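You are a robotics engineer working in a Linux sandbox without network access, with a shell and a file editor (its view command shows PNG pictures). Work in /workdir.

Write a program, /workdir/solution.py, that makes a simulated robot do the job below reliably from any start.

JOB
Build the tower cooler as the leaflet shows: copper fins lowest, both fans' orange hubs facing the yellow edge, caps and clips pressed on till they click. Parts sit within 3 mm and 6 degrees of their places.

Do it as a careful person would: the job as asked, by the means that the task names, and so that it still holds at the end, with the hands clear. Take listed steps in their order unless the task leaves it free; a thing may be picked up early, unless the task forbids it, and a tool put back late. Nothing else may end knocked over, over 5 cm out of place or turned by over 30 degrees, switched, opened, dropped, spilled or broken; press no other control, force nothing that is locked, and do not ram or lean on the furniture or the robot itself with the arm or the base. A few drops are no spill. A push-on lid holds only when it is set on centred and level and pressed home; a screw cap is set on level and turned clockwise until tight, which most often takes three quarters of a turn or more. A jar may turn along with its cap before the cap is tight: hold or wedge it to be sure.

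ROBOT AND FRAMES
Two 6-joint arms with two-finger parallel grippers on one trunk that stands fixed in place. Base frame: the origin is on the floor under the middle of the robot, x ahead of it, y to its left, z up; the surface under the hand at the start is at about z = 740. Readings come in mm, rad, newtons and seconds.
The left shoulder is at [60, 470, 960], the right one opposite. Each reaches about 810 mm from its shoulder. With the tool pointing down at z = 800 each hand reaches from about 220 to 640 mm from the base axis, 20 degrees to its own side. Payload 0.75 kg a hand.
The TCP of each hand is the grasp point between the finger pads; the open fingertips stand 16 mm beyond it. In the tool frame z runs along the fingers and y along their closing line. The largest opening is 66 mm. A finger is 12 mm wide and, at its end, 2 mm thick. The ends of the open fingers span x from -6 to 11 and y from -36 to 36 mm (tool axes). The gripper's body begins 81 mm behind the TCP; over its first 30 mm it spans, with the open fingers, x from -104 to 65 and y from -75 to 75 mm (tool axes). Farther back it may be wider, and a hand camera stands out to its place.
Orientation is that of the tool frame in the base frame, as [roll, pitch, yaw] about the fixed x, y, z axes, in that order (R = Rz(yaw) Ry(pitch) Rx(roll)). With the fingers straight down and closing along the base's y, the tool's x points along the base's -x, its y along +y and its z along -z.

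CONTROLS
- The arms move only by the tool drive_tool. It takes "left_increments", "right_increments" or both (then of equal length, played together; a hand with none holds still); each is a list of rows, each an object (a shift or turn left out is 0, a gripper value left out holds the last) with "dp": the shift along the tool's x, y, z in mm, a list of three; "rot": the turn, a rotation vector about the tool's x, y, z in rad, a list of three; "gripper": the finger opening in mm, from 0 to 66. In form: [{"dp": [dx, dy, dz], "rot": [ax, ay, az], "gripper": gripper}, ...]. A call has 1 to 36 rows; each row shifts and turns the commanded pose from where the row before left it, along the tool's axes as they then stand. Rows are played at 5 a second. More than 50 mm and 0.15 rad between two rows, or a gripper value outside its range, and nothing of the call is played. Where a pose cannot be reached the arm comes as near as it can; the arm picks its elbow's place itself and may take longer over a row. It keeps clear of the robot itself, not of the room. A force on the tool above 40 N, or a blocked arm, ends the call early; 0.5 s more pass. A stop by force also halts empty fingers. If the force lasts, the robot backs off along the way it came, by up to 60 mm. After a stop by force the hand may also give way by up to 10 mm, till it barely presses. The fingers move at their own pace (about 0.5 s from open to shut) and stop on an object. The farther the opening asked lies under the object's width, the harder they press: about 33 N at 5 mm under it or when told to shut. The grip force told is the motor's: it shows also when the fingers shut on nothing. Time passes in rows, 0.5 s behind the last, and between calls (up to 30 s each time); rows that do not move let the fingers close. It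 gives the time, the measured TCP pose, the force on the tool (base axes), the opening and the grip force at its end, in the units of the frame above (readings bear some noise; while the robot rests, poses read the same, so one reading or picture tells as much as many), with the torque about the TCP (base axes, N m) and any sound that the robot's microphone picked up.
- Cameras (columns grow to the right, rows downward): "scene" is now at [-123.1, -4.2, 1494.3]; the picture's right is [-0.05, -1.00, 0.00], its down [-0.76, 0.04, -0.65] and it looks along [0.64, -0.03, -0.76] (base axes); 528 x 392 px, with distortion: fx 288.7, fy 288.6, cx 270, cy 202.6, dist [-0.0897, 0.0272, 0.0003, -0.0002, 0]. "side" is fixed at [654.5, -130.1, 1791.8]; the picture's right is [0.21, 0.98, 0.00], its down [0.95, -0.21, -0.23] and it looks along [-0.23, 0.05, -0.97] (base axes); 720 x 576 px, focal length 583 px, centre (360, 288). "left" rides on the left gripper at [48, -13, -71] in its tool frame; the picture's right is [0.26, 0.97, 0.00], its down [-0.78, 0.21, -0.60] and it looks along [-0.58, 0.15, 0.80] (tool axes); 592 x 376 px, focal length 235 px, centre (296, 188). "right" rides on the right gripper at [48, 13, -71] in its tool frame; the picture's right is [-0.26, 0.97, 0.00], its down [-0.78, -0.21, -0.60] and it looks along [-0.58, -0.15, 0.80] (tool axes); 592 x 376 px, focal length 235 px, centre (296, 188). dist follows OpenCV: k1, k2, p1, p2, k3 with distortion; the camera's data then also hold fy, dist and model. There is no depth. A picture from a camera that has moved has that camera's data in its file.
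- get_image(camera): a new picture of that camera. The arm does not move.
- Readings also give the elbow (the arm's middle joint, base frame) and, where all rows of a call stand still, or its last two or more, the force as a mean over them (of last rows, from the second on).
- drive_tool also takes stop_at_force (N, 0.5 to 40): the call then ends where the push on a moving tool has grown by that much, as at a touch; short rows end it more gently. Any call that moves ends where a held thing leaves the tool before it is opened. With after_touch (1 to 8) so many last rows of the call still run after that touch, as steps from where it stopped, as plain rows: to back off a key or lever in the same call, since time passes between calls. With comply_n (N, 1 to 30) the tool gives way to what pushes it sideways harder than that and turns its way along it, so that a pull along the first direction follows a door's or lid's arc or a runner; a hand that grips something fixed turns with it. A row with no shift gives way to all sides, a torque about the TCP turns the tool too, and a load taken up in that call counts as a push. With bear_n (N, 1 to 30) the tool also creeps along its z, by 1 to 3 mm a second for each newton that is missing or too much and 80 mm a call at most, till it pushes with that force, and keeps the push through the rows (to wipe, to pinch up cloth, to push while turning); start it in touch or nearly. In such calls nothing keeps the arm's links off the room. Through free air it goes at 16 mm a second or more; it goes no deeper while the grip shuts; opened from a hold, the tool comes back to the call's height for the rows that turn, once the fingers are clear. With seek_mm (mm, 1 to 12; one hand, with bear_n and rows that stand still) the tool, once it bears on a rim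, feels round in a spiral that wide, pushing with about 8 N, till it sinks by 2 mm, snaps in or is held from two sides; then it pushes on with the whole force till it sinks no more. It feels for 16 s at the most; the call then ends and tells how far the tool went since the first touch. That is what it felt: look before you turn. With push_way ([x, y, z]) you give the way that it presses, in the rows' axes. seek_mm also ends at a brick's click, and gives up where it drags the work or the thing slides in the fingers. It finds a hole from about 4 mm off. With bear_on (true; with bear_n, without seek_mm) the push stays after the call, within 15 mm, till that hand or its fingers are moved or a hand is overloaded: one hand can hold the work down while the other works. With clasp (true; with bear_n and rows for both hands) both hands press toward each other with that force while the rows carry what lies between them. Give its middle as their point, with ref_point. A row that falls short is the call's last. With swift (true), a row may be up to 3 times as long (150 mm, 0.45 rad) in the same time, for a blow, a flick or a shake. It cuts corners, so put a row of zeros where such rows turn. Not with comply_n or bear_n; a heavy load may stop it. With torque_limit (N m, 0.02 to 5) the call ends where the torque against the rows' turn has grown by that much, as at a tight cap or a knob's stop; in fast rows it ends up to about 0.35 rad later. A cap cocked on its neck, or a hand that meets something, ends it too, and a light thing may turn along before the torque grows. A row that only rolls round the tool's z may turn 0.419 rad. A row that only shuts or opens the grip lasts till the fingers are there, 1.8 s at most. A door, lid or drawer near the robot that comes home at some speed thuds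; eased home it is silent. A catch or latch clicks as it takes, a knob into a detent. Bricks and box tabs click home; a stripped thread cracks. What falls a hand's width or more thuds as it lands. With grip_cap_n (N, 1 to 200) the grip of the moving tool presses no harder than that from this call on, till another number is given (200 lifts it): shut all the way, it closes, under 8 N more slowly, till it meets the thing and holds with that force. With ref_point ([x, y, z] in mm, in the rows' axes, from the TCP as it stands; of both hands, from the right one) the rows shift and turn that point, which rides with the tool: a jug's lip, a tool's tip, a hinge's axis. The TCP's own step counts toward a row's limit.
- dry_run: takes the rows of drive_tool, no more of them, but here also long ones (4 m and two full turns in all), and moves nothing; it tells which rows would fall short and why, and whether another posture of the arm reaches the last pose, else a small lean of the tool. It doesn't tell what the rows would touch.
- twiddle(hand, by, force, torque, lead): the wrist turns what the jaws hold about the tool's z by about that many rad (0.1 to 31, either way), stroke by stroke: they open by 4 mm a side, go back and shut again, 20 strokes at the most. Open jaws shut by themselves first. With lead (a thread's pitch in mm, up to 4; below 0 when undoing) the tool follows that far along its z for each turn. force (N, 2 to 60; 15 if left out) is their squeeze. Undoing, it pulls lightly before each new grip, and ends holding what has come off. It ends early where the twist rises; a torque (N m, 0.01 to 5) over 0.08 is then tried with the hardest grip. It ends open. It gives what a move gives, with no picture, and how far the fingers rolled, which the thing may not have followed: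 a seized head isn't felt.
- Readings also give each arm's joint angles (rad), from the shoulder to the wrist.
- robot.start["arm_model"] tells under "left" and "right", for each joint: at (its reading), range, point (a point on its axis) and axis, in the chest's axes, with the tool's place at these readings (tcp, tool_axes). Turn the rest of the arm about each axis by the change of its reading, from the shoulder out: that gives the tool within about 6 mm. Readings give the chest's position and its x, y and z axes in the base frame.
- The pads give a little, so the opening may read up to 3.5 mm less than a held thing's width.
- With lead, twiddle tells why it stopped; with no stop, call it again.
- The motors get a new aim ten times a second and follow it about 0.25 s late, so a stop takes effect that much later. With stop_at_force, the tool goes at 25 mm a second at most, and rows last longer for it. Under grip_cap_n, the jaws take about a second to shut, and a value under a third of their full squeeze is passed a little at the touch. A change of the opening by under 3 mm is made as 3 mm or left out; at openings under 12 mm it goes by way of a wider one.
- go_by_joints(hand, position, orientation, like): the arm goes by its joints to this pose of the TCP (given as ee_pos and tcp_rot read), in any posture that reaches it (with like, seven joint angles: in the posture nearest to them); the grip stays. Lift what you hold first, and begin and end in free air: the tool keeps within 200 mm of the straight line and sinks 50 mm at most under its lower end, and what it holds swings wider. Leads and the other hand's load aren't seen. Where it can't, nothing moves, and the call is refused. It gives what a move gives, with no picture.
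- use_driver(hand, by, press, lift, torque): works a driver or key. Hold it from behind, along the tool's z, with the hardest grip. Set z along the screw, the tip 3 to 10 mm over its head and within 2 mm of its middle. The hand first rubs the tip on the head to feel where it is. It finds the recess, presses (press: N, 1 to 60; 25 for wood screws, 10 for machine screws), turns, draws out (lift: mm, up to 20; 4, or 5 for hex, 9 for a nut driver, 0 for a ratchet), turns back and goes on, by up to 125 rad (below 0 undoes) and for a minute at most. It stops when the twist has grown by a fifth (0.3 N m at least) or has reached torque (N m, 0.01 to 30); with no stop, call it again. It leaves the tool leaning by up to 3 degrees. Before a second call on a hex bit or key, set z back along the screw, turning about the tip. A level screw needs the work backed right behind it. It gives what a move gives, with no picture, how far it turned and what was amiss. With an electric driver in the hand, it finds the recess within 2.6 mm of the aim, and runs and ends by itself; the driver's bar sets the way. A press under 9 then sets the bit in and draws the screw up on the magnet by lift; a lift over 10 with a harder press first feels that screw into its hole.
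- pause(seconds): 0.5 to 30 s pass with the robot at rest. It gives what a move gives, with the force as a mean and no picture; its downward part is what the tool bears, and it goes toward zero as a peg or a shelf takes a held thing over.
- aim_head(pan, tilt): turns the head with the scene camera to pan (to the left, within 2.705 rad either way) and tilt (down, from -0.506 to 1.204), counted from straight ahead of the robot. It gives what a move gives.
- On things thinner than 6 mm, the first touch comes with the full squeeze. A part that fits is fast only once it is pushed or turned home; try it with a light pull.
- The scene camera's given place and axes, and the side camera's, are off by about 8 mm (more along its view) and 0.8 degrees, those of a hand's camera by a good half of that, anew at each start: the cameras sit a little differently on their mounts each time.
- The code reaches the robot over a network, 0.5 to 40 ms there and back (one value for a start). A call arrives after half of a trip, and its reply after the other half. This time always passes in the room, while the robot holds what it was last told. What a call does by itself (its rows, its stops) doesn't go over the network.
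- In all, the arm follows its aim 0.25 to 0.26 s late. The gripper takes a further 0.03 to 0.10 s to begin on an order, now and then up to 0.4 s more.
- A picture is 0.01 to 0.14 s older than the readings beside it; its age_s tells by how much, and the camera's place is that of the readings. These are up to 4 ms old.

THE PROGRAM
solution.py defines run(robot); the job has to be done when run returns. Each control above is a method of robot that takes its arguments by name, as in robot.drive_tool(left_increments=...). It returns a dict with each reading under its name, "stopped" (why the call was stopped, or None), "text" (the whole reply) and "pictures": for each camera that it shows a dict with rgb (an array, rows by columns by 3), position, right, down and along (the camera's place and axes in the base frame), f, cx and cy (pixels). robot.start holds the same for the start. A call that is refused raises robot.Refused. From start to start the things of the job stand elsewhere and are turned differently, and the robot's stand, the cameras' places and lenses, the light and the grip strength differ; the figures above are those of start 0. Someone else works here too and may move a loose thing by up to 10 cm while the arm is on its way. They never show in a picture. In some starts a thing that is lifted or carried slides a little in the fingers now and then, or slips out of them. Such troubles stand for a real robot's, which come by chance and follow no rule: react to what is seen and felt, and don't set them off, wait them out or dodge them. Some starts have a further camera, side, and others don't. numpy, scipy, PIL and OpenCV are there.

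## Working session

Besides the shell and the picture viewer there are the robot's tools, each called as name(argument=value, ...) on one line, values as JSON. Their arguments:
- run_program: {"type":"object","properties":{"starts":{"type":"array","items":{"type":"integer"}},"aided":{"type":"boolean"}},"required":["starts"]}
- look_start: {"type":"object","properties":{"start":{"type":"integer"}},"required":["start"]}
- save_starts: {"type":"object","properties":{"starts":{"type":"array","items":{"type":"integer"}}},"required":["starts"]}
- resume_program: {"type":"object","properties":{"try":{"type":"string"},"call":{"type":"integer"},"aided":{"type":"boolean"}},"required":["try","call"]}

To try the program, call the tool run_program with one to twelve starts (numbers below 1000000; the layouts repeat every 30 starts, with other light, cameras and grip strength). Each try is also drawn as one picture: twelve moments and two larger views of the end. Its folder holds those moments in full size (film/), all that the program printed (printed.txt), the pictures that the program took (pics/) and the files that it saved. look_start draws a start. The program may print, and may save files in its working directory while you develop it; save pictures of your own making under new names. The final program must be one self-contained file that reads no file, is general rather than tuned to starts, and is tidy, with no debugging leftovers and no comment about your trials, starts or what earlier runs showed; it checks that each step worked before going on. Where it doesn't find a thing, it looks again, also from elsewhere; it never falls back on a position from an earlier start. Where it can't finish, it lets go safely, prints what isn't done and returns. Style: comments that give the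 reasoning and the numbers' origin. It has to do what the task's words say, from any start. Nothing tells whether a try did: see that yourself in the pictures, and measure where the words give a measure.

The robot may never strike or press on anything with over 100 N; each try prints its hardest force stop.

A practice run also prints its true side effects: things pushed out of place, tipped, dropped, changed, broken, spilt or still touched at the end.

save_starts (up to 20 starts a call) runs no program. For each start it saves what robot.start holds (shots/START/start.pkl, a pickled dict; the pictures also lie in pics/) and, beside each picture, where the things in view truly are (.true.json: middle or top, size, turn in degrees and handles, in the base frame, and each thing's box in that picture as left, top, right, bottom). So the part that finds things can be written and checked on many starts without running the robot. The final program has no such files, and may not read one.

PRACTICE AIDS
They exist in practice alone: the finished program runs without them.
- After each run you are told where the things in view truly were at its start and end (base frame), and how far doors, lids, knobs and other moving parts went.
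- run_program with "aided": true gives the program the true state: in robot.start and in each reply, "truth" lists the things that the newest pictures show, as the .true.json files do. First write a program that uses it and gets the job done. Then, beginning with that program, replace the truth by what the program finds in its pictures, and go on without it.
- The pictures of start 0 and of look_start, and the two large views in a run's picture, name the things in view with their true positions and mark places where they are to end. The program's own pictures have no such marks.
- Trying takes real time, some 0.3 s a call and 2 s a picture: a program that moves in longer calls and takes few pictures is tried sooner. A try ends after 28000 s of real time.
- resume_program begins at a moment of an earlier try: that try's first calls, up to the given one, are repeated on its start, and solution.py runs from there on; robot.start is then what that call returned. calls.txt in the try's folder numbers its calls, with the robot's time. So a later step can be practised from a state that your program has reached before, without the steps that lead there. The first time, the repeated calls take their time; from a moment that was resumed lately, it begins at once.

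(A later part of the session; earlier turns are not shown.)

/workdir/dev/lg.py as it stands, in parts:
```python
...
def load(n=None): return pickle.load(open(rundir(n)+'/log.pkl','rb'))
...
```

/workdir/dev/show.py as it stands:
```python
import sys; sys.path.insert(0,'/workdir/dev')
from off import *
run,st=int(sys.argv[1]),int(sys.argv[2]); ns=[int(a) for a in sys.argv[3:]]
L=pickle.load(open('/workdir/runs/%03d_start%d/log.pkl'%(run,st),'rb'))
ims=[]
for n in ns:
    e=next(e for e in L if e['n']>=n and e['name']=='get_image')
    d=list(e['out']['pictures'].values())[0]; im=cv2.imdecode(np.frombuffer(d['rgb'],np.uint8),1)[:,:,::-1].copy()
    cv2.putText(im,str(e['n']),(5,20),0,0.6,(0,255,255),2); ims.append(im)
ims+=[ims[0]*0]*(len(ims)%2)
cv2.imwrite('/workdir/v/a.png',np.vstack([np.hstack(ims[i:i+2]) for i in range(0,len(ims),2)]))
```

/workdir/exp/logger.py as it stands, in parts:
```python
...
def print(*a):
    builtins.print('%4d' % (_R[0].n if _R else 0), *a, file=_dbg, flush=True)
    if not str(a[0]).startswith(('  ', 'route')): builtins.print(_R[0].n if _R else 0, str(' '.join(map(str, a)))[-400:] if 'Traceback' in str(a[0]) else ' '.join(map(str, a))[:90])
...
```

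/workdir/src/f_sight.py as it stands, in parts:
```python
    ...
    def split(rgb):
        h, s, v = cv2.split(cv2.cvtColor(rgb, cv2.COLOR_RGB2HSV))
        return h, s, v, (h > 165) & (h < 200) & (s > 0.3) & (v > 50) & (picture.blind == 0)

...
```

```bash
cd /workdir && awk '$1>=355 && $1<=560' runs/048_start21/debug.txt | cut -c1-190 | grep -v "vantage" | head -90; sed -n '1,/def is_on/p' src/l_fitting.py | cut -c1-170
```

```text
 357    pick aluminium left pitch 0 skew 0 miss [ 0.03 -1.22  1.95] width 42.8 44.1 33.0
 359    load aluminium 0.93 189 [-0.37 -0.01 -0.35 -0.14  0.1   0.18]
 360 DROP aluminium [534. 299. 803.]
 361 Once more, as the aluminium was let fall.
 369    examine aluminium [533.83 299.46 759.51] 2 [[(0.93, False), (0.94, True)], [(0.99, True)], [(0.92, True)]] 0.0
 371    measure aluminium 0.99 208 [ 0.28  0.53  0.74 -0.01 -0.03  0.12] [1. 1.]
 373    measure aluminium 0.96 208 [ 0.11 -0.15 -0.03  0.01 -0.03  0.01] [1. 1.]
 377    pick aluminium left pitch 0 skew 0 miss [0.8  0.6  0.04] width 42.8 44.1 32.7
 379    load aluminium 0.93 190 [-0.18 -0.01  0.2   0.16  0.15  0.13]
 381    load aluminium 0.91 190 [ 0.05 -0.01 -0.03  0.18 -0.09 -0.07]
 381    measure core 0.83 290 [-0.04  1.35 -2.38  0.12  0.04  0.09] [0.   0.29 0.75]
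 386    hover h 4.5 miss [0.33 0.18 4.31]
 387    sinks to 25.2: 26.1 [ 0.27  0.42 -0.05 -0.01 -0.13] False
 388    sinks to -3.0: -2.5 [ 0.04  0.3   0.02  0.2  -0.1 ] False
 391    measure core 0.79 337 [ 0.22  0.1  -0.6   0.    0.04  0.02] [0.   0.14 0.58]
 391    over_seat aluminium 0.87 120 0 [ 0.48  0.1  -7.3   0.05  0.19 -0.05]
 394    measure core 0.76 406 [-1.35 -0.97  3.85 -0.23  0.15  0.11] [0.   0.43 0.92]
 394    over_seat aluminium 0.92 116 0 [ 0.26  0.38 -6.53 -0.61 -0.02 -0.21]
 396    measure core 0.7 384 [ 0.12 -0.16 -0.51  0.   -0.14  0.07] [0.   0.29 0.58]
 396    over_seat aluminium 0.88 111 0 [ 0.36  0.49 -5.46  0.03  0.2  -0.32]
 399    measure core 0.82 380 [ 1.22  1.07 -3.13  0.24  0.1  -0.18] [0.   0.36 0.75]
 399    over_seat aluminium 0.93 115 0 [ 0.36  0.29 -7.03 -0.34 -0.1  -0.11]
 406    examine aluminium [308.72 -14.18 871.65] 85 [[(0.77, False)], [(0.93, True)], []] 0.0
 413    examine aluminium [300.23  26.22 764.56] 100 [[(0.75, True), (0.77, False)], [], []] 0.0
 416   STEP 6 aluminium
 419    measure aluminium 0.98 209 [ 0.27 -0.33  0.02  0.05 -0.12  0.12] [1. 1.]
 421    measure aluminium 0.97 209 [ 0.01 -0.27 -0.17  0.01  0.    0.03] [1. 1.]
 425    pick aluminium left pitch 8 skew 0 miss [-0.1   0.65  0.09] width 42.8 44.1 32.7
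 427    load aluminium 0.93 189 [-0.08  0.   -0.18  0.19 -0.07  0.32]
 429    load aluminium 0.91 189 [ 0.03  0.02  0.04  0.11 -0.1  -0.07]
 429    measure core 0.77 256 [ 0.07 -0.14 -0.04 -0.09 -0.2   0.09] [0.   0.07 0.58]
 436    hover h 2 miss [ 0.36 -0.89  1.82]
 437    sinks to 16.8: 18.1 [-2.11  0.95 -0.23 -0.09  0.1 ] False
 438    sinks to -3.0: -1.7 [ 0.58  0.05 -0.06  0.2  -0.02] False
 441    measure core 0.78 258 [ 0.03 -0.05 -0.31  0.06  0.06 -0.05] [0.   0.07 0.75]
 441    over_seat aluminium 0.55 110 0 [-2.31  0.6  -6.5   1.99  0.69 -0.17]
 444    measure core 0.75 373 [-1.28 -0.88  4.2  -0.2   0.2   0.02] [0.   0.43 0.75]
 444    over_seat aluminium 0.91 121 0 [ 0.28  0.61 -6.45 -0.25 -0.34 -0.11]
 446    measure core 0.7 344 [ 0.31  0.23 -1.06  0.   -0.26  0.2 ] [0.   0.21 0.58]
 446    over_seat aluminium 0.91 135 0 [ 0.33  0.69 -5.39 -0.51 -0.09 -0.38]
 449    measure core 0.81 331 [ 0.88  1.11 -2.68  0.22  0.2  -0.24] [0.   0.36 0.75]
 449    over_seat aluminium 0.96 124 0 [ 0.36  0.48 -7.   -0.04 -0.06 -0.1 ]
 456    examine aluminium [343.09 -10.15 826.86] 2 [[(0.82, False), (0.92, True)], [(0.93, True)], [(0.77, True)]] 0.0
 459    measure aluminium 0.89 151 [-1.24 -0.95 -5.95  0.29  1.15 -0.33] [0.54 0.72]
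 461    measure aluminium 0.61 160 [ 2.8  -0.43  4.54  0.26 -3.11 -0.52] [0.08 0.94]
 465    pick aluminium left pitch 0 skew 0 miss [ 0.24 -1.12  1.25] width 42.8 44.1 33.1
 467    load aluminium 0.54 189 [ 0.1  -0.27 -0.09  0.09  0.6  -0.34]
 467    LOAD aluminium 0.8 191 [-3.07 -0.08 -4.47 -0.25  3.59  0.32]
 469    load aluminium 0.9 191 [-0.01  0.01  0.15  0.07 -0.13 -0.03]
 469    measure core 0.85 270 [-0.22 -0.04 -0.31  0.02 -0.14 -0.11] [0.   0.29 0.83]
 476    hover h 2 miss [-0.35 -0.3   3.58]
 477    sinks to 16.8: 21.1 [ 0.65  0.53 -0.15 -0.37 -0.44] False
 478    sinks to -3.0: -2.0 [ 0.07 -0.09  0.03 -0.17 -0.12] False
 481    measure core 0.79 323 [ 0.26 -0.06  0.21 -0.05  0.    0.03] [0.   0.21 0.42]
 481    over_seat aluminium 0.83 127 0 [ 0.37  0.24 -7.4  -0.2  -0.11 -0.08]
 484    measure core 0.75 370 [-1.51 -1.13  3.73 -0.2   0.18  0.17] [0.   0.43 0.75]
 484    over_seat aluminium 0.91 121 0 [ 0.27  0.58 -6.41 -0.24 -0.22 -0.23]
 486    measure core 0.7 347 [ 0.47 -0.32 -0.97 -0.03 -0.22  0.11] [0.   0.29 0.58]
 486    over_seat aluminium 0.93 129 0 [ 0.3   0.62 -5.21 -0.41  0.12 -0.41]
 489    measure core 0.83 332 [ 0.97  1.48 -2.5   0.31  0.16 -0.25] [0.   0.36 0.75]
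 489    over_seat aluminium 0.94 124 0 [ 0.3   0.48 -6.78 -0.02  0.15 -0.19]
 496    examine aluminium [ 707.31 -210.44  768.5 ] 97 [[(0.9, True), (0.95, False)], [], []] 0.0
 502    examine aluminium [343.58 -10.08 826.68] 6 [[(0.84, True), (0.89, False)], [(0.92, True)], [(0.84, True)]] 0.0
 505    measure aluminium 0.89 125 [-0.82 -0.03 -5.6   2.73  0.38  0.01] [0.62 0.67]
 507    measure aluminium 0.6 157 [ 1.94 -0.86  5.63 -3.98 -2.87 -1.14] [0.08 0.89]
 511    pick aluminium left pitch 0 skew 0 miss [-0.04 -0.75 -0.45] width 0.0 44.1 25.6
 512 Once more, as the fingers missed the aluminium.
 516    measure aluminium 0.92 132 [-1.51  1.96 -1.94  4.62  3.17  0.89] [0.79 0.72]
 518    measure aluminium 0.79 139 [-0.33  0.48  0.04  0.46 -0.64  0.1 ] [0.54 0.97]
 522    pick aluminium right pitch 0 skew 0 miss [-0.48 -0.1  -0.4 ] width 43.0 44.1 32.3
 524    load aluminium 0.73 189 [ 0.66 -0.03  0.72  0.7   0.96  0.04]
 526    load aluminium 0.84 189 [ 0.02  0.04 -0.04  0.42 -0.12  0.03]
 526    measure core 0.76 221 [-0.61 -1.95  2.88 -0.35 -0.07  0.18] [0.   0.21 0.58]
 533    hover h 2 miss [ 1.01 -0.63  2.57]
 534    sinks to 16.7: 18.9 [-0.99 -0.74  0.13 -0.25 -0.03] False
 535    sinks to -3.0: -1.7 [-0.7  -0.52  0.25 -0.19  0.14] False
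 538    measure core 0.79 255 [-0.27  0.22  0.29  0.09  0.09 -0.11] [0.17 0.14 0.67]
 538    over_seat aluminium 0.94 104 0 [-0.11 -0.25 -6.79 -0.01 -0.51 -0.05]
 540    measure core 0.77 358 [-0.65  0.48  0.61 -0.07  0.09 -0.02] [0.   0.43 0.75]
 540    over_seat aluminium 0.9 94 0 [ 0.22 -0.03 -6.4  -0.05 -0.36 -0.17]
 542    measure core 0.71 341 [ 0.62  0.04 -1.42  0.02 -0.28  0.22] [0.   0.21 0.58]
 542    over_seat aluminium 0.95 111 0 [ 0.31  0.26 -4.73  0.06  0.47 -0.59]
 542    near [ 0.31  0.26 -4.73  0.06  0.47 -0.59]
 542   STEP 7 cover
 544    measure cover 0.95 205 [ 0.32 -0.11  0.14 -0.09 -0.04  0.06] [1. 1.]
 546    measure cover 0.92 204 [-0.02 -0.14  0.31 -0.02 -0.02  0.03] [1.   0.97]
 550    pick cover right pitch 8 skew 0 miss [-0.52 -1.31  0.54] width 42.8 44.1 33.1
 552    load cover 0.86 185 [-0.49  0.08  0.24 -0.18 -0.23  0.15]
 554    load cover 0.85 185 [ 0.03 -0.05  0.09 -0.07  0.14  0.  ]
 554    measure core 0.73 324 [ 0.17 -0.52  0.45 -0.03  0.1  -0.3 ] [0.33 0.21 0.42]


# ======================================================================================
# Fitting a part to the tower.  The rods' pointed tips catch a hole from 1.5 mm off, and the
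# pockets' sloping rims a fan from 2 mm off.  The arm gives by about 1 mm for each newton,
# so aiming some millimetres past a rim is a gentle way to feel whether the load got by it.
# ======================================================================================
NUDGES = [(0, 0), (0, 0), (1.3, 0), (-1.3, 0), (0, 1.3), (0, -1.3)]     # a fresh look first, then a little aside


class Fitter(Hauler):
    def vantage(self, arm, T, point):
        """The pose near T from which the camera, looking past the load, best fixes this point of the tower."""
        picture, best = copy.copy(arm.picture), (np.inf, T)
        lever = np.c_[np.eye(3), np.cross(np.eye(3), point)][:2]
        for aside in lattice((-50, -25, 0, 25, 60, 100), range(-125, 126, 25), (0, 30)):
            pose = shift(*aside[0] * unit(T[:3, 0] * (1, 1, 0)) + aside[1] * T[:3, 1] + aside[2] * UP) @ T
            if not arm.reaches(pose, 3):
                continue
            picture.camera = pose @ arm.mount
            e = picture.edges_of(self.tower, self.core.pose, [(SHAPES[arm.load.kind], pose @ arm.grasp)])
            if len(e) > 40:
                J = picture.linearise(e, self.core.pose)[2]
                variance = inv(J.T @ (J * e[:, 13:]) / 9 + np.diag(np.array([10, 10, 1.5, 0.004, 0.004, 0.1]) ** -2.0))
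                doubt = np.trace(lever @ variance @ lever.T) + (0.004 * norm(aside)) ** 2
                if doubt < best[0]:
                    best = doubt, pose
        print("   vantage %.2f" % np.sqrt(best[0]), offset(T, best[1])[:3])
        return best[1]

    def seated(self, arm, seat):
        """The hand's pose with its load on this seat."""
        return self.core.pose @ seat @ inv(arm.grasp)

    def height_over(self, arm, T):
        return (arm.pose @ arm.grasp - T @ arm.grasp)[2, 3]

    def take_aim(self, arm, seat, entry):
        """Look at the load and the tower from over the place where they first meet, `entry` above the seat."""
        self.other(arm).park()
        arm.travel(self.vantage(arm, shift(z=entry + 18) @ self.seated(arm, seat), seat[:3, 3] + entry * UP))
        picture = self.regard_load(arm)
        if not self.measure(picture, self.core, 10, (-4, 0, 4), [(SHAPES[arm.load.kind], arm.pose @ arm.grasp)], least=0.45):
            raise self.lose(self.core)

    def hover(self, arm, T, entry):
        """Come down to just over `entry`.  Ever smaller steps keep the joints' friction on one side,
        so that each step can correct the last."""
        for height in (16, 11, 8, 6, 4.5, 3, 2):
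            arm.move(shift(z=entry + height) @ T, pace=15)
            miss = (arm.pose @ arm.grasp - T @ arm.grasp)[:3, 3]
            if height <= 6 and norm(miss[:2]) < 0.5:
                break
        print("   hover h", height, "miss", miss - entry * UP)

    def sinks(self, arm, T, height, slack):
        """Lower the load to this height over pose T; whether it gets within `slack` of it."""
        arm.move(shift(z=height) @ T, pace=5 if self.height_over(arm, T) - height < 25 else 10, free=False)
        print("   sinks to %.1f: %.1f" % (height, self.height_over(arm, T)), (offset(T, arm.pose) * (1, 1, 0, 57, 57, 57))[[0, 1, 3, 4, 5]], arm.clicked)
        return self.height_over(arm, T) < height + slack

    def thread(self, arm, seat):
        """Slide a plate down the six rods."""
        entry = ROD_TOP - seat[2, 3]
        for nudge in NUDGES:
            self.take_aim(arm, seat, entry)
            T = self.seated(arm, seat @ shift(*nudge))
            self.hover(arm, T, entry)
            if self.sinks(arm, T, entry - 9, 4.5) and (self.sinks(arm, T, -3, 6.5) or self.sinks(arm, T, -10, 13.5)):
                return
            arm.move(shift(z=entry + 18) @ T, pace=10)
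        raise Trouble("the %s does not go onto the rods" % arm.load.kind)

    def stir(self, arm, T, force, radius):
        """Bear down from the present height over pose T and circle, which lets a load slide off a slope or a ledge."""
        T, k = shift(z=(arm.pose - T)[2, 3]) @ T, np.arange(13)
        places = radius * np.minimum(1, (12 - k) / 4)[:, None] * np.c_[np.cos(k * np.pi / 4), np.sin(k * np.pi / 4)]
        arm.follow([arm.joints_for(shift(*place) @ T) for place in places], free=False, press=force)

    def works_down(self, arm, T, force, radius, height):
        """Stir for as long as the load keeps sinking; whether it gets down to this height over pose T."""
        stalls = 0
        while stalls < 2:
            before = self.height_over(arm, T)
            self.stir(arm, T, force, radius + stalls)
            print("   stir %.1f -> %.1f" % (before, self.height_over(arm, T)), (arm.pose - T)[:2, 3], arm.reply[arm.side + "_force"], arm.clicked)
            if self.height_over(arm, T) < height:
                return True
            stalls += before - self.height_over(arm, T) < 1
        return False

    def creep(self, arm, T, height):
        """Lower the load toward this height over pose T, in steps so small that a contact does not
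        push the hand aside; how far above it the load stays."""
        before, now = np.inf, self.height_over(arm, T)
        while now > height + 1 and before - now > 0.8:
            arm.move(shift(z=max(now - 4, height - 1)) @ T, pace=5, free=False)
            before, now = now, self.height_over(arm, T)
        print("   hop %.1f" % now, (inv(self.core.pose) @ arm.pose @ arm.grasp)[:2, 3], arm.reply[arm.side + "_force"])
        return now - height

    def slot(self, arm, seat):
        """Lower a fan into its pocket.  It keeps clear of the packs, whose edges would catch it, steps
        inward to miss the pocket's rim, and then outward to miss the deck's edge."""
        def place(outward):
            return self.seated(arm, shift(along, (outward + aside) * np.sign(seat[1, 3])) @ seat)

        entry, rim = STACK_TOP - seat[2, 3], POCKET_DEPTH
        for tries in ([(0, 0), (0, 1.2), (1.5, 0), (-1.5, 0)], [(0, 0), (0, -1.2), (3, 0), (-3, 0)]):
            along = aside = 0
            self.take_aim(arm, seat, entry)
            self.hover(arm, place(3.5), entry)
            for along, aside in tries if self.sinks(arm, place(3.5), entry - 10, 5) else ():
                self.hover(arm, place(2.5), rim)
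                arm.move(shift(z=rim - 0.5) @ place(0.5), pace=5, free=False)
                if self.creep(arm, place(0.3), rim - 4) < 1.8:
                    arm.move(shift(z=rim - 4) @ place(1.8), free=False)
                    if self.creep(arm, place(1.8), 0) < 3 or self.works_down(arm, place(1.8), 4, 1.5, 3):
                        # A fan that rests on a corner swings in the fingers and only seems to sink.
                        self.regard_load(arm)
                        if lean(arm.pose @ arm.grasp) < 4 * DEG:
                            return
            arm.move(shift(z=entry + 18) @ place(3.5), pace=12)
        raise Trouble("the fan does not go into its pocket")

    def push(self, arm, T, forces):
        """Push straight down over pose T with each force in turn, until there is a click."""
        for force in forces:
            if arm.clicked or abs(arm.reply[arm.side + "_force"][2]) > 33:      # the robot stops itself at 40 N
                break
            q = arm.joints_for(shift(z=(arm.pose - T)[2, 3]) @ T)
            lead = arm.strain(q, -force * UP)
            arm.drive([q - sag(q) + lead + np.clip(lead / 0.01, -1, 1) * PLAY] * 2)
            print("   push", force, (arm.pose - T)[:3, 3], arm.reply[arm.side + "_force"], arm.opening, arm.clicked)
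        arm.relax()

    def snap_on(self, arm, seat):
        """Put a cap or a clip on its rod, and push as hard as the pads' friction allows."""
        entry = ROD_TOP - seat[2, 3]
        first = entry + 5 * (arm.load.kind == "clip")       # its legs meet the fans before that
        arm.clicked = False
        for nudge in NUDGES:
            self.take_aim(arm, seat, first)
            T = self.seated(arm, seat) @ shift(*nudge)
            self.hover(arm, T, first)
            self.sinks(arm, T, entry - 3, 0)
            # A cap that is pushed while it sits on the rod's point cocks; a clip is kept square by its legs.
            if self.works_down(arm, T, 3, 1.5, 3.5) or arm.clicked or arm.load.kind == "clip":
                self.push(arm, T, (6, 9, 12, 14))
                if arm.clicked or self.height_over(arm, T) < 4:
                    return
            arm.move(shift(z=first + 18) @ T, pace=10)
        raise Trouble("the %s does not go onto its rod" % arm.load.kind)

    def press_home(self, arm, kind, seat):
        """Press on the top with the shut fingertips.  Their lower corner goes on the middle, or the part would cock."""
        pose, T = self.core.pose @ seat, self.seated(arm, seat)
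        corner = min(carry(T, [TIP + (x, 0, 0.057 * x) for x in (-4.5, 4.5)]), key=lambda point: point[2])
        T = shift(*np.r_[pose[:2, 3], corners_of(kind, pose)[:, 2].max()] - corner) @ T
        self.other(arm).park()
        arm.travel(shift(z=22) @ T, grip=0)
        self.hover(arm, T, 3)
        arm.move(T, pace=4, free=False)
        self.push(arm, T, (6, 10, 14, 18, 22, 26, 30))
        arm.move(shift(z=22) @ T)

    def tug(self, arm, seat):
        """Grip the part on its rod and pull lightly; whether it is fast.  If not, push it on afresh."""
        T = self.core.pose @ seat @ inv(arm.held)
        arm.move(shift(z=25) @ T, grip=arm.hold.width + 9)
        self.hover(arm, T, 0)
        arm.move(shift(z=0.5) @ T, free=False)
        arm.set_grip(0)
        T = arm.pose
        arm.move(shift(z=5.5) @ T, pace=3, free=False)
        rise = (arm.pose - T)[2, 3]
        print("   tug", rise, arm.opening, arm.reply[arm.side + "_force"])
        if rise > 2.5:
            self.works_down(arm, T, 3, 1, 2)
        self.push(arm, T, (6, 9, 12, 14))
        arm.set_grip(arm.hold.width + 9)
        arm.move(shift(z=25) @ T)
        return rise < 2

    def snaps_home(self, arm, kind, seat):
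        """Press on a cap or a clip until it has clicked or proves fast; whether it does."""
        for _ in range(3):
            with contextlib.suppress(Trouble):      # the robot's own stop on force only ends one press
                if not arm.clicked:
                    self.press_home(arm, kind, seat)
                if arm.clicked or self.tug(arm, seat):
                    return True
        return arm.clicked

    def views_of_seat(self, arm, kind, seat):
        """Pictures of a seat: from where the hand has let go, and then from the sides.  Only its face shows how a fan stands."""
        pose = self.core.pose @ seat
        arm.travel(arm.drawn_in(shift(z=ROD_TOP - seat[2, 3] + 20) @ self.seated(arm, seat)), floor=TABLE + ROD_TOP + 18)
        if kind != "fan":
            yield self.look(arm)
        inward = heading(self.core.pose, 1) + np.pi * (seat[1, 3] > 0)
        for aside in (0, 0.7, -0.7):
            looker = min(self.arms, key=lambda arm: abs(wrap(inward + aside - np.arctan2(*(pose[:2, 3] - arm.shoulder[:2])[::-1]))))
            yield self.view(looker, corners_of(kind, pose).mean(0), 190, inward + aside)

    def over_seat(self, arm, kind, seat):
        """Look for a part on its seat, above it, or (a fan) with one end on the pocket's wall; a sighting, or None."""
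        places = [shift(z=rise) for rise in np.arange(0, POCKET_DEPTH + 4 if kind == "fan" else ROD_TOP - seat[2, 3] + 4, 5)]
        if kind == "fan":
            places += [shift(end * x, 0, 7) @ turn(y=-end * swing * DEG) for end in (-1, 1) for x, swing in ((3, 6), (5, 11), (12, 11), (22, 13))]
        for picture in filter(None, self.views_of_seat(arm, kind, seat)):
            self.measure(picture, self.core, 8, (0,), [(SHAPES[kind], self.core.pose @ seat)])
            home, screens = self.core.pose @ seat, [(self.tower, self.core.pose)]
            fits = [picture.fit(SHAPES[kind], home @ place, (2, 1.5, 2.5, 0.03, 0.03, 0.02), screens=screens) for place in places]
            fit = max(fits, key=lambda fit: fit.share + 0.1 * (fit is fits[0]))
            print("   over_seat", kind, round(fit.share, 2), round(fit.seen), fits.index(fit), offset(home, fit.pose) * (1, 1, 1, 57, 57, 57))
            if fit.share > 0.55 and (fit.pose - home)[2, 3] > -5:       # lower down it would be the layer below
                return Sighting(picture, kind, fit, screens)
        return None

    def is_on(self, arm, part, seat, felt):
```

```bash
cd /workdir && awk '$1>=255 && $1<=357' runs/048_start21/debug.txt | cut -c1-170 | grep -v "vantage\|measure" | head -50; python - <<'EOF' 2>&1 | cut -c1-220
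import pickle
L=pickle.load(open('/workdir/runs/048_start21/log.pkl','rb'))
last=None
for e in L:
    t=e['out'].get('truth')
    if t and 250<e['n']<420:
        s=sorted((tuple(x['centre']),x['tilt']) for x in t if 'fin pack' in x['name'] and x['centre'][1]<100)
        if s!=last: print(e['n'],s); last=s
EOF
```

```text
 264    pick copper left pitch 0 skew 0 miss [-0.5   1.41 -0.58] width 43.0 44.1 32.9
 266    load copper 0.91 188 [-0.44  0.02  0.34  0.27 -0.2   0.05]
 268    load copper 0.88 190 [ 0.06 -0.01 -2.36 -0.06 -0.06 -0.01]
 273    hover h 4.5 miss [-0.01  0.06  5.02]
 274    sinks to 59.0: 61.1 [-0.65  0.19  0.09 -0.13  0.13] False
 275    sinks to -3.0: 0.4 [-0.75  0.38 -0.02 -0.12 -0.33] False
 278    over_seat copper 0.96 85 0 [-0.5  -0.02  0.5  -0.26  0.45  0.14]
 278    near [-0.5  -0.02  0.5  -0.26  0.45  0.14]
 278   STEP 2 copper
 286    pick copper left pitch 0 skew 0 miss [-1.22  0.28 -0.9 ] width 43.0 44.1 32.9
 288    load copper 0.92 188 [-0.41 -0.02  1.02  0.01 -0.05  0.  ]
 290    load copper 0.87 188 [-0.04 -0.04 -0.13  0.11 -0.04 -0.02]
 297    hover h 2 miss [0.4  0.51 1.14]
 298    sinks to 50.5: 52.1 [-0.08  0.78  0.08 -0.31 -0.24] False
 299    sinks to -3.0: 0.8 [-0.74  0.43 -0.07 -0.15 -0.21] False
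 302    over_seat copper 0.96 86 0 [-0.57 -0.04  0.3  -0.09 -0.01  0.15]
 302    near [-0.57 -0.04  0.3  -0.09 -0.01  0.15]
 302   STEP 3 aluminium
 310    pick aluminium left pitch 0 skew 0 miss [-0.05 -0.8  -0.04] width 42.8 44.1 32.7
 312    load aluminium 0.93 190 [-0.65 -0.01  1.06  0.01  0.13  0.24]
 314    load aluminium 0.91 190 [ 0.07  0.   -0.03  0.2  -0.06 -0.04]
 320    hover h 3 miss [ 0.   -0.27  3.14]
 321    sinks to 42.1: 43.5 [-0.74 -0.15  0.1  -0.13 -0.01] False
 322    sinks to -3.0: 0.3 [-0.81 -0.04  0.03 -0.08 -0.06] False
 325    over_seat aluminium 0.84 86 0 [-0.37  0.18  0.62  0.19  0.56  0.03]
 325    near [-0.37  0.18  0.62  0.19  0.56  0.03]
 325   STEP 4 aluminium
 333    pick aluminium left pitch 0 skew 0 miss [-0.57  0.96 -0.25] width 42.8 44.1 32.0
 335    load aluminium 0.94 187 [-0.08  0.    0.44  0.24 -0.09  0.  ]
 337    load aluminium 0.9 190 [ 0.1  -0.   -2.95 -0.05 -0.02  0.04]
 341    over_seat aluminium 0.76 85 0 [-0.35  0.15 -5.94  0.76  1.28  0.03]
 343    over_seat aluminium 0.94 92 0 [-0.26 -0.13 -6.66 -0.32 -0.06 -0.19]
 345    over_seat aluminium 0.95 98 0 [-0.51 -0.09 -6.57 -1.26 -0.44 -0.29]
 348    over_seat aluminium 0.88 92 0 [ 0.06 -0.48 -3.18 -1.98 -1.86 -0.03]
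 348    near [ 0.06 -0.48 -3.18 -1.98 -1.86 -0.03]
 348   STEP 5 aluminium
 357    pick aluminium left pitch 0 skew 0 miss [ 0.03 -1.22  1.95] width 42.8 44.1 33.0
251 []
267 [((301.0, -35.0, 879.0), 0)]
269 [((343.0, -4.0, 869.0), 0)]
270 [((342.0, -2.0, 866.0), 1)]
271 [((344.0, -5.0, 866.0), 0)]
272 [((343.0, -4.0, 861.0), 0)]
274 [((343.0, -5.0, 849.0), 0)]
275 [((343.0, -5.0, 788.0), 0)]
289 [((300.0, -33.0, 874.0), 0), ((343.0, -5.0, 788.0), 0)]
291 [((341.0, -5.0, 871.0), 0), ((343.0, -5.0, 788.0), 0)]
292 [((342.0, -5.0, 870.0), 0), ((343.0, -5.0, 788.0), 0)]
293 [((343.0, -5.0, 788.0), 0), ((344.0, -4.0, 865.0), 0)]
294 [((343.0, -5.0, 788.0), 0), ((344.0, -4.0, 861.0), 0)]
295 [((343.0, -5.0, 788.0), 0), ((344.0, -4.0, 859.0), 0)]
296 [((343.0, -5.0, 788.0), 0), ((343.0, -4.0, 857.0), 0)]
298 [((343.0, -5.0, 788.0), 0), ((343.0, -4.0, 848.0), 0)]
299 [((343.0, -5.0, 788.0), 0), ((344.0, -5.0, 797.0), 0)]
313 [((301.0, -33.0, 876.0), 0), ((343.0, -5.0, 788.0), 0), ((344.0, -5.0, 797.0), 0)]
315 [((343.0, -5.0, 788.0), 0), ((344.0, -5.0, 797.0), 0), ((344.0, -4.0, 869.0), 0)]
316 [((343.0, -5.0, 788.0), 0), ((344.0, -5.0, 797.0), 0), ((344.0, -4.0, 866.0), 0)]
317 [((343.0, -5.0, 788.0), 0), ((343.0, -3.0, 866.0), 0), ((344.0, -5.0, 797.0), 0)]
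318 [((343.0, -5.0, 788.0), 0), ((344.0, -5.0, 797.0), 0), ((344.0, -5.0, 862.0), 0)]
319 [((343.0, -5.0, 788.0), 0), ((343.0, -4.0, 861.0), 0), ((344.0, -5.0, 797.0), 0)]
320 [((343.0, -5.0, 788.0), 0), ((343.0, -5.0, 859.0), 0), ((344.0, -5.0, 797.0), 0)]
321 [((343.0, -5.0, 788.0), 0), ((343.0, -5.0, 848.0), 0), ((344.0, -5.0, 797.0), 0)]
322 [((343.0, -5.0, 788.0), 0), ((343.0, -5.0, 805.0), 0), ((344.0, -5.0, 797.0), 0)]
336 [((301.0, -34.0, 871.0), 0), ((343.0, -5.0, 788.0), 0), ((343.0, -5.0, 805.0), 0), ((344.0, -5.0, 797.0), 0)]
338 [((293.0, -40.0, 780.0), 55), ((343.0, -5.0, 788.0), 0), ((343.0, -5.0, 797.0), 0), ((343.0, -5.0, 805.0), 0)]
380 [((293.0, -40.0, 780.0), 55), ((297.0, -33.0, 876.0), 0), ((343.0, -5.0, 788.0), 0), ((343.0, -5.0, 797.0), 0), ((343.0, -5.0, 805.0), 0)]
382 [((293.0, -40.0, 780.0), 55), ((343.0, -5.0, 788.0), 0), ((343.0, -5.0, 797.0), 0), ((343.0, -5.0, 805.0), 0), ((344.0, -5.0, 871.0), 0)]
383 [((293.0, -40.0, 780.0), 55), ((343.0, -5.0, 788.0), 0), ((343.0, -5.0, 797.0), 0), ((343.0, -5.0, 805.0), 0), ((343.0, -4.0, 868.0), 0)]
384 [((293.0, -40.0, 780.0), 55), ((343.0, -5.0, 788.0), 0), ((343.0, -5.0, 797.0), 0), ((343.0, -5.0, 805.0), 0), ((343.0, -4.0, 866.0), 0)]
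385 [((293.0, -40.0, 780.0), 55), ((343.0, -5.0, 788.0), 0), ((343.0, -5.0, 797.0), 0), ((343.0, -5.0, 805.0), 0), ((343.0, -5.0, 863.0), 0)]
386 [((293.0, -40.0, 780.0), 55), ((343.0, -5.0, 788.0), 0), ((343.0, -5.0, 797.0), 0), ((343.0, -5.0, 805.0), 0), ((343.0, -5.0, 860.0), 0)]
387 [((293.0, -40.0, 780.0), 55), ((343.0, -5.0, 788.0), 0), ((343.0, -5.0, 797.0), 0), ((343.0, -5.0, 805.0), 0), ((343.0, -5.0, 848.0), 0)]
388 [((292.0, -40.0, 780.0), 55), ((343.0, -5.0, 788.0), 0), ((343.0, -5.0, 797.0), 0), ((343.0, -5.0, 805.0), 0), ((343.0, -5.0, 820.0), 0)]
389 [((292.0, -40.0, 780.0), 55), ((343.0, -5.0, 788.0), 0), ((343.0, -5.0, 797.0), 0), ((343.0, -5.0, 805.0), 0), ((343.0, -5.0, 814.0), 0)]
```

```bash
cd /workdir && cat > dev/seatstat.py <<'EOF'
import glob,re,sys,collections,numpy as np
S=collections.defaultdict(list); K=collections.defaultdict(list)
for f in sorted(sum((glob.glob('/workdir/runs/%03d_*/debug.txt'%int(r)) for r in sys.argv[1:]),[])):
    for l in open(f):
        m=re.match(r'\s*(\d+)\s+over_seat (\w+) (\S+) (\d+) (\d+) \[(.*)\]',l)
        if m: S[m[2]].append((f.split('/')[-2],int(m[1]),float(m[3]),int(m[5]),np.array(m[6].split(),float)))
        m=re.match(r'\s*(\d+)\s+sinks to -3.0: (\S+)',l)
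        if m: K['s'].append((float(m[2]),f.split('/')[-2],int(m[1])))
for k,v in S.items():
    z=np.array([x[4][2] for x in v]); print(k,len(v),'z pct',np.percentile(z,[0,2,10,50,90,98,100]).round(1),'share',np.percentile([x[2] for x in v],[0,5,50]).round(2))
    for x in v:
        if (abs(x[4][2])>2 or x[2]<0.65) and x[0]!='048_start21': print('    ',x[:4],x[4])
s=sorted(K['s']); print(np.percentile([x[0] for x in s],[0,2,10,50,90,98,100])); print(s[:14])
EOF
python dev/seatstat.py 41 42 48 | cut -c1-420 | head -60
```

```text
cradle 29 z pct [-0.7 -0.7 -0.4 -0.1  0.3  0.5  0.5] share [0.78 0.81 0.87]
copper 57 z pct [-0.3  0.   0.2  0.6  1.   1.2  1.2] share [0.89 0.91 0.95]
aluminium 128 z pct [-7.4 -7.  -6.1  0.9  1.3  1.6  2. ] share [0.55 0.79 0.88]
cover 30 z pct [-7.9 -7.1 -5.1 -0.1  0.2  0.7  1. ] share [0.82 0.83 0.94]
fan 53 z pct [-1.1 -1.1 -0.7 -0.1  0.8  1.6  1.8] share [0.69 0.73 0.8 ]
clip 9 z pct [-0.1  0.   0.3  1.8  2.9  3.1  3.2] share [0.81 0.81 0.86]
     ('041_start3', 891, 0.81, 0) [-1.04 -0.35  2.09  0.86  2.35 -1.43]
     ('041_start7', 810, 0.86, 0) [-0.06 -1.76  3.17 -2.78  1.56  1.04]
     ('048_start22', 887, 0.82, 0) [ 0.38  1.31  2.83  3.61 -0.98  0.62]
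[-2.5  -1.2  -0.1   0.6   1.4   2.65  4.6 ]
[(-2.5, '048_start21', 388), (-2.0, '048_start21', 478), (-1.9, '048_start21', 571), (-1.7, '048_start21', 438), (-1.7, '048_start21', 535), (-0.7, '042_start16', 132), (-0.5, '042_start16', 346), (-0.4, '042_start14', 246), (-0.4, '048_start27', 496), (-0.3, '042_start16', 367), (-0.3, '042_start18', 278), (-0.3, '048_start20', 247), (-0.3, '048_start26', 440), (-0.2, '041_start5', 503)]
```

```bash
cd /workdir && awk '$1>=298 && $1<=345' runs/048_start28/debug.txt | cut -c1-190 | head -30; python - <<'EOF' 2>&1 | cut -c1-250
import pickle
L=pickle.load(open('/workdir/runs/048_start28/log.pkl','rb'))
print([e['n'] for e in L if e['name']=='get_image' and 298<e['n']<330])
print([(x['name'],x['centre'],x['yaw'],x['tilt'],x['foot_top_z']) for x in L[311]['out']['truth'] if 'fin pack' in x['name'] and 100<x['centre'][1]<250])
EOF
python dev/show.py 48 28 304 306 308 310 313 315
```

```text
 299    load copper 0.9 189 [-0.14  0.02 -0.48 -0.46 -0.21  0.1 ]
 299    vantage 0.79 [-25.   -75.    -0.15]
 300 DROP copper [457. 177. 876.]
 301    heard: thud
 301 Once more, as the copper was let fall.
 308    examine copper [473.63 177.66 753.55] 29 [[(0.88, True), (0.88, False)], [(0.9, True)], [(0.91, True)]] 0.0
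 310    measure aluminium 0.38 184 [-9.62 -0.21  2.24  0.01  0.1  -0.68] [0.33 0.94]
 310 Once more, as the aluminium is not where it was.
 317    examine aluminium [675.62 330.29 778.43] 97 [[(0.93, False), (0.94, True)], [(0.91, False)], [(0.81, False)]] 0.0
 323    examine aluminium [472.44 245.33 761.64] 95 [[(0.76, True)], [], []] 0.0
 329    examine aluminium [663.68 325.8  779.06] 90 [[(0.88, False), (0.93, False)], [(0.93, True)], []] 0.0
 333    examine aluminium [271.5    3.89 762.53] 97 [[(0.87, True)], [], []] 0.0
 340    examine aluminium [388.25 -16.43 759.11] 71 [[(0.94, True)], [], []] 0.0
[299, 304, 306, 308, 310, 313, 315, 317, 319, 321, 323, 325, 327, 329]
[('copper fin pack', [476.0, 179.0, 755.0], 158.0, 30, [740.0, 770.0]), ('aluminium fin pack', [495.0, 223.0, 769.0], -113.0, 25, [748.0, 790.0])]
```

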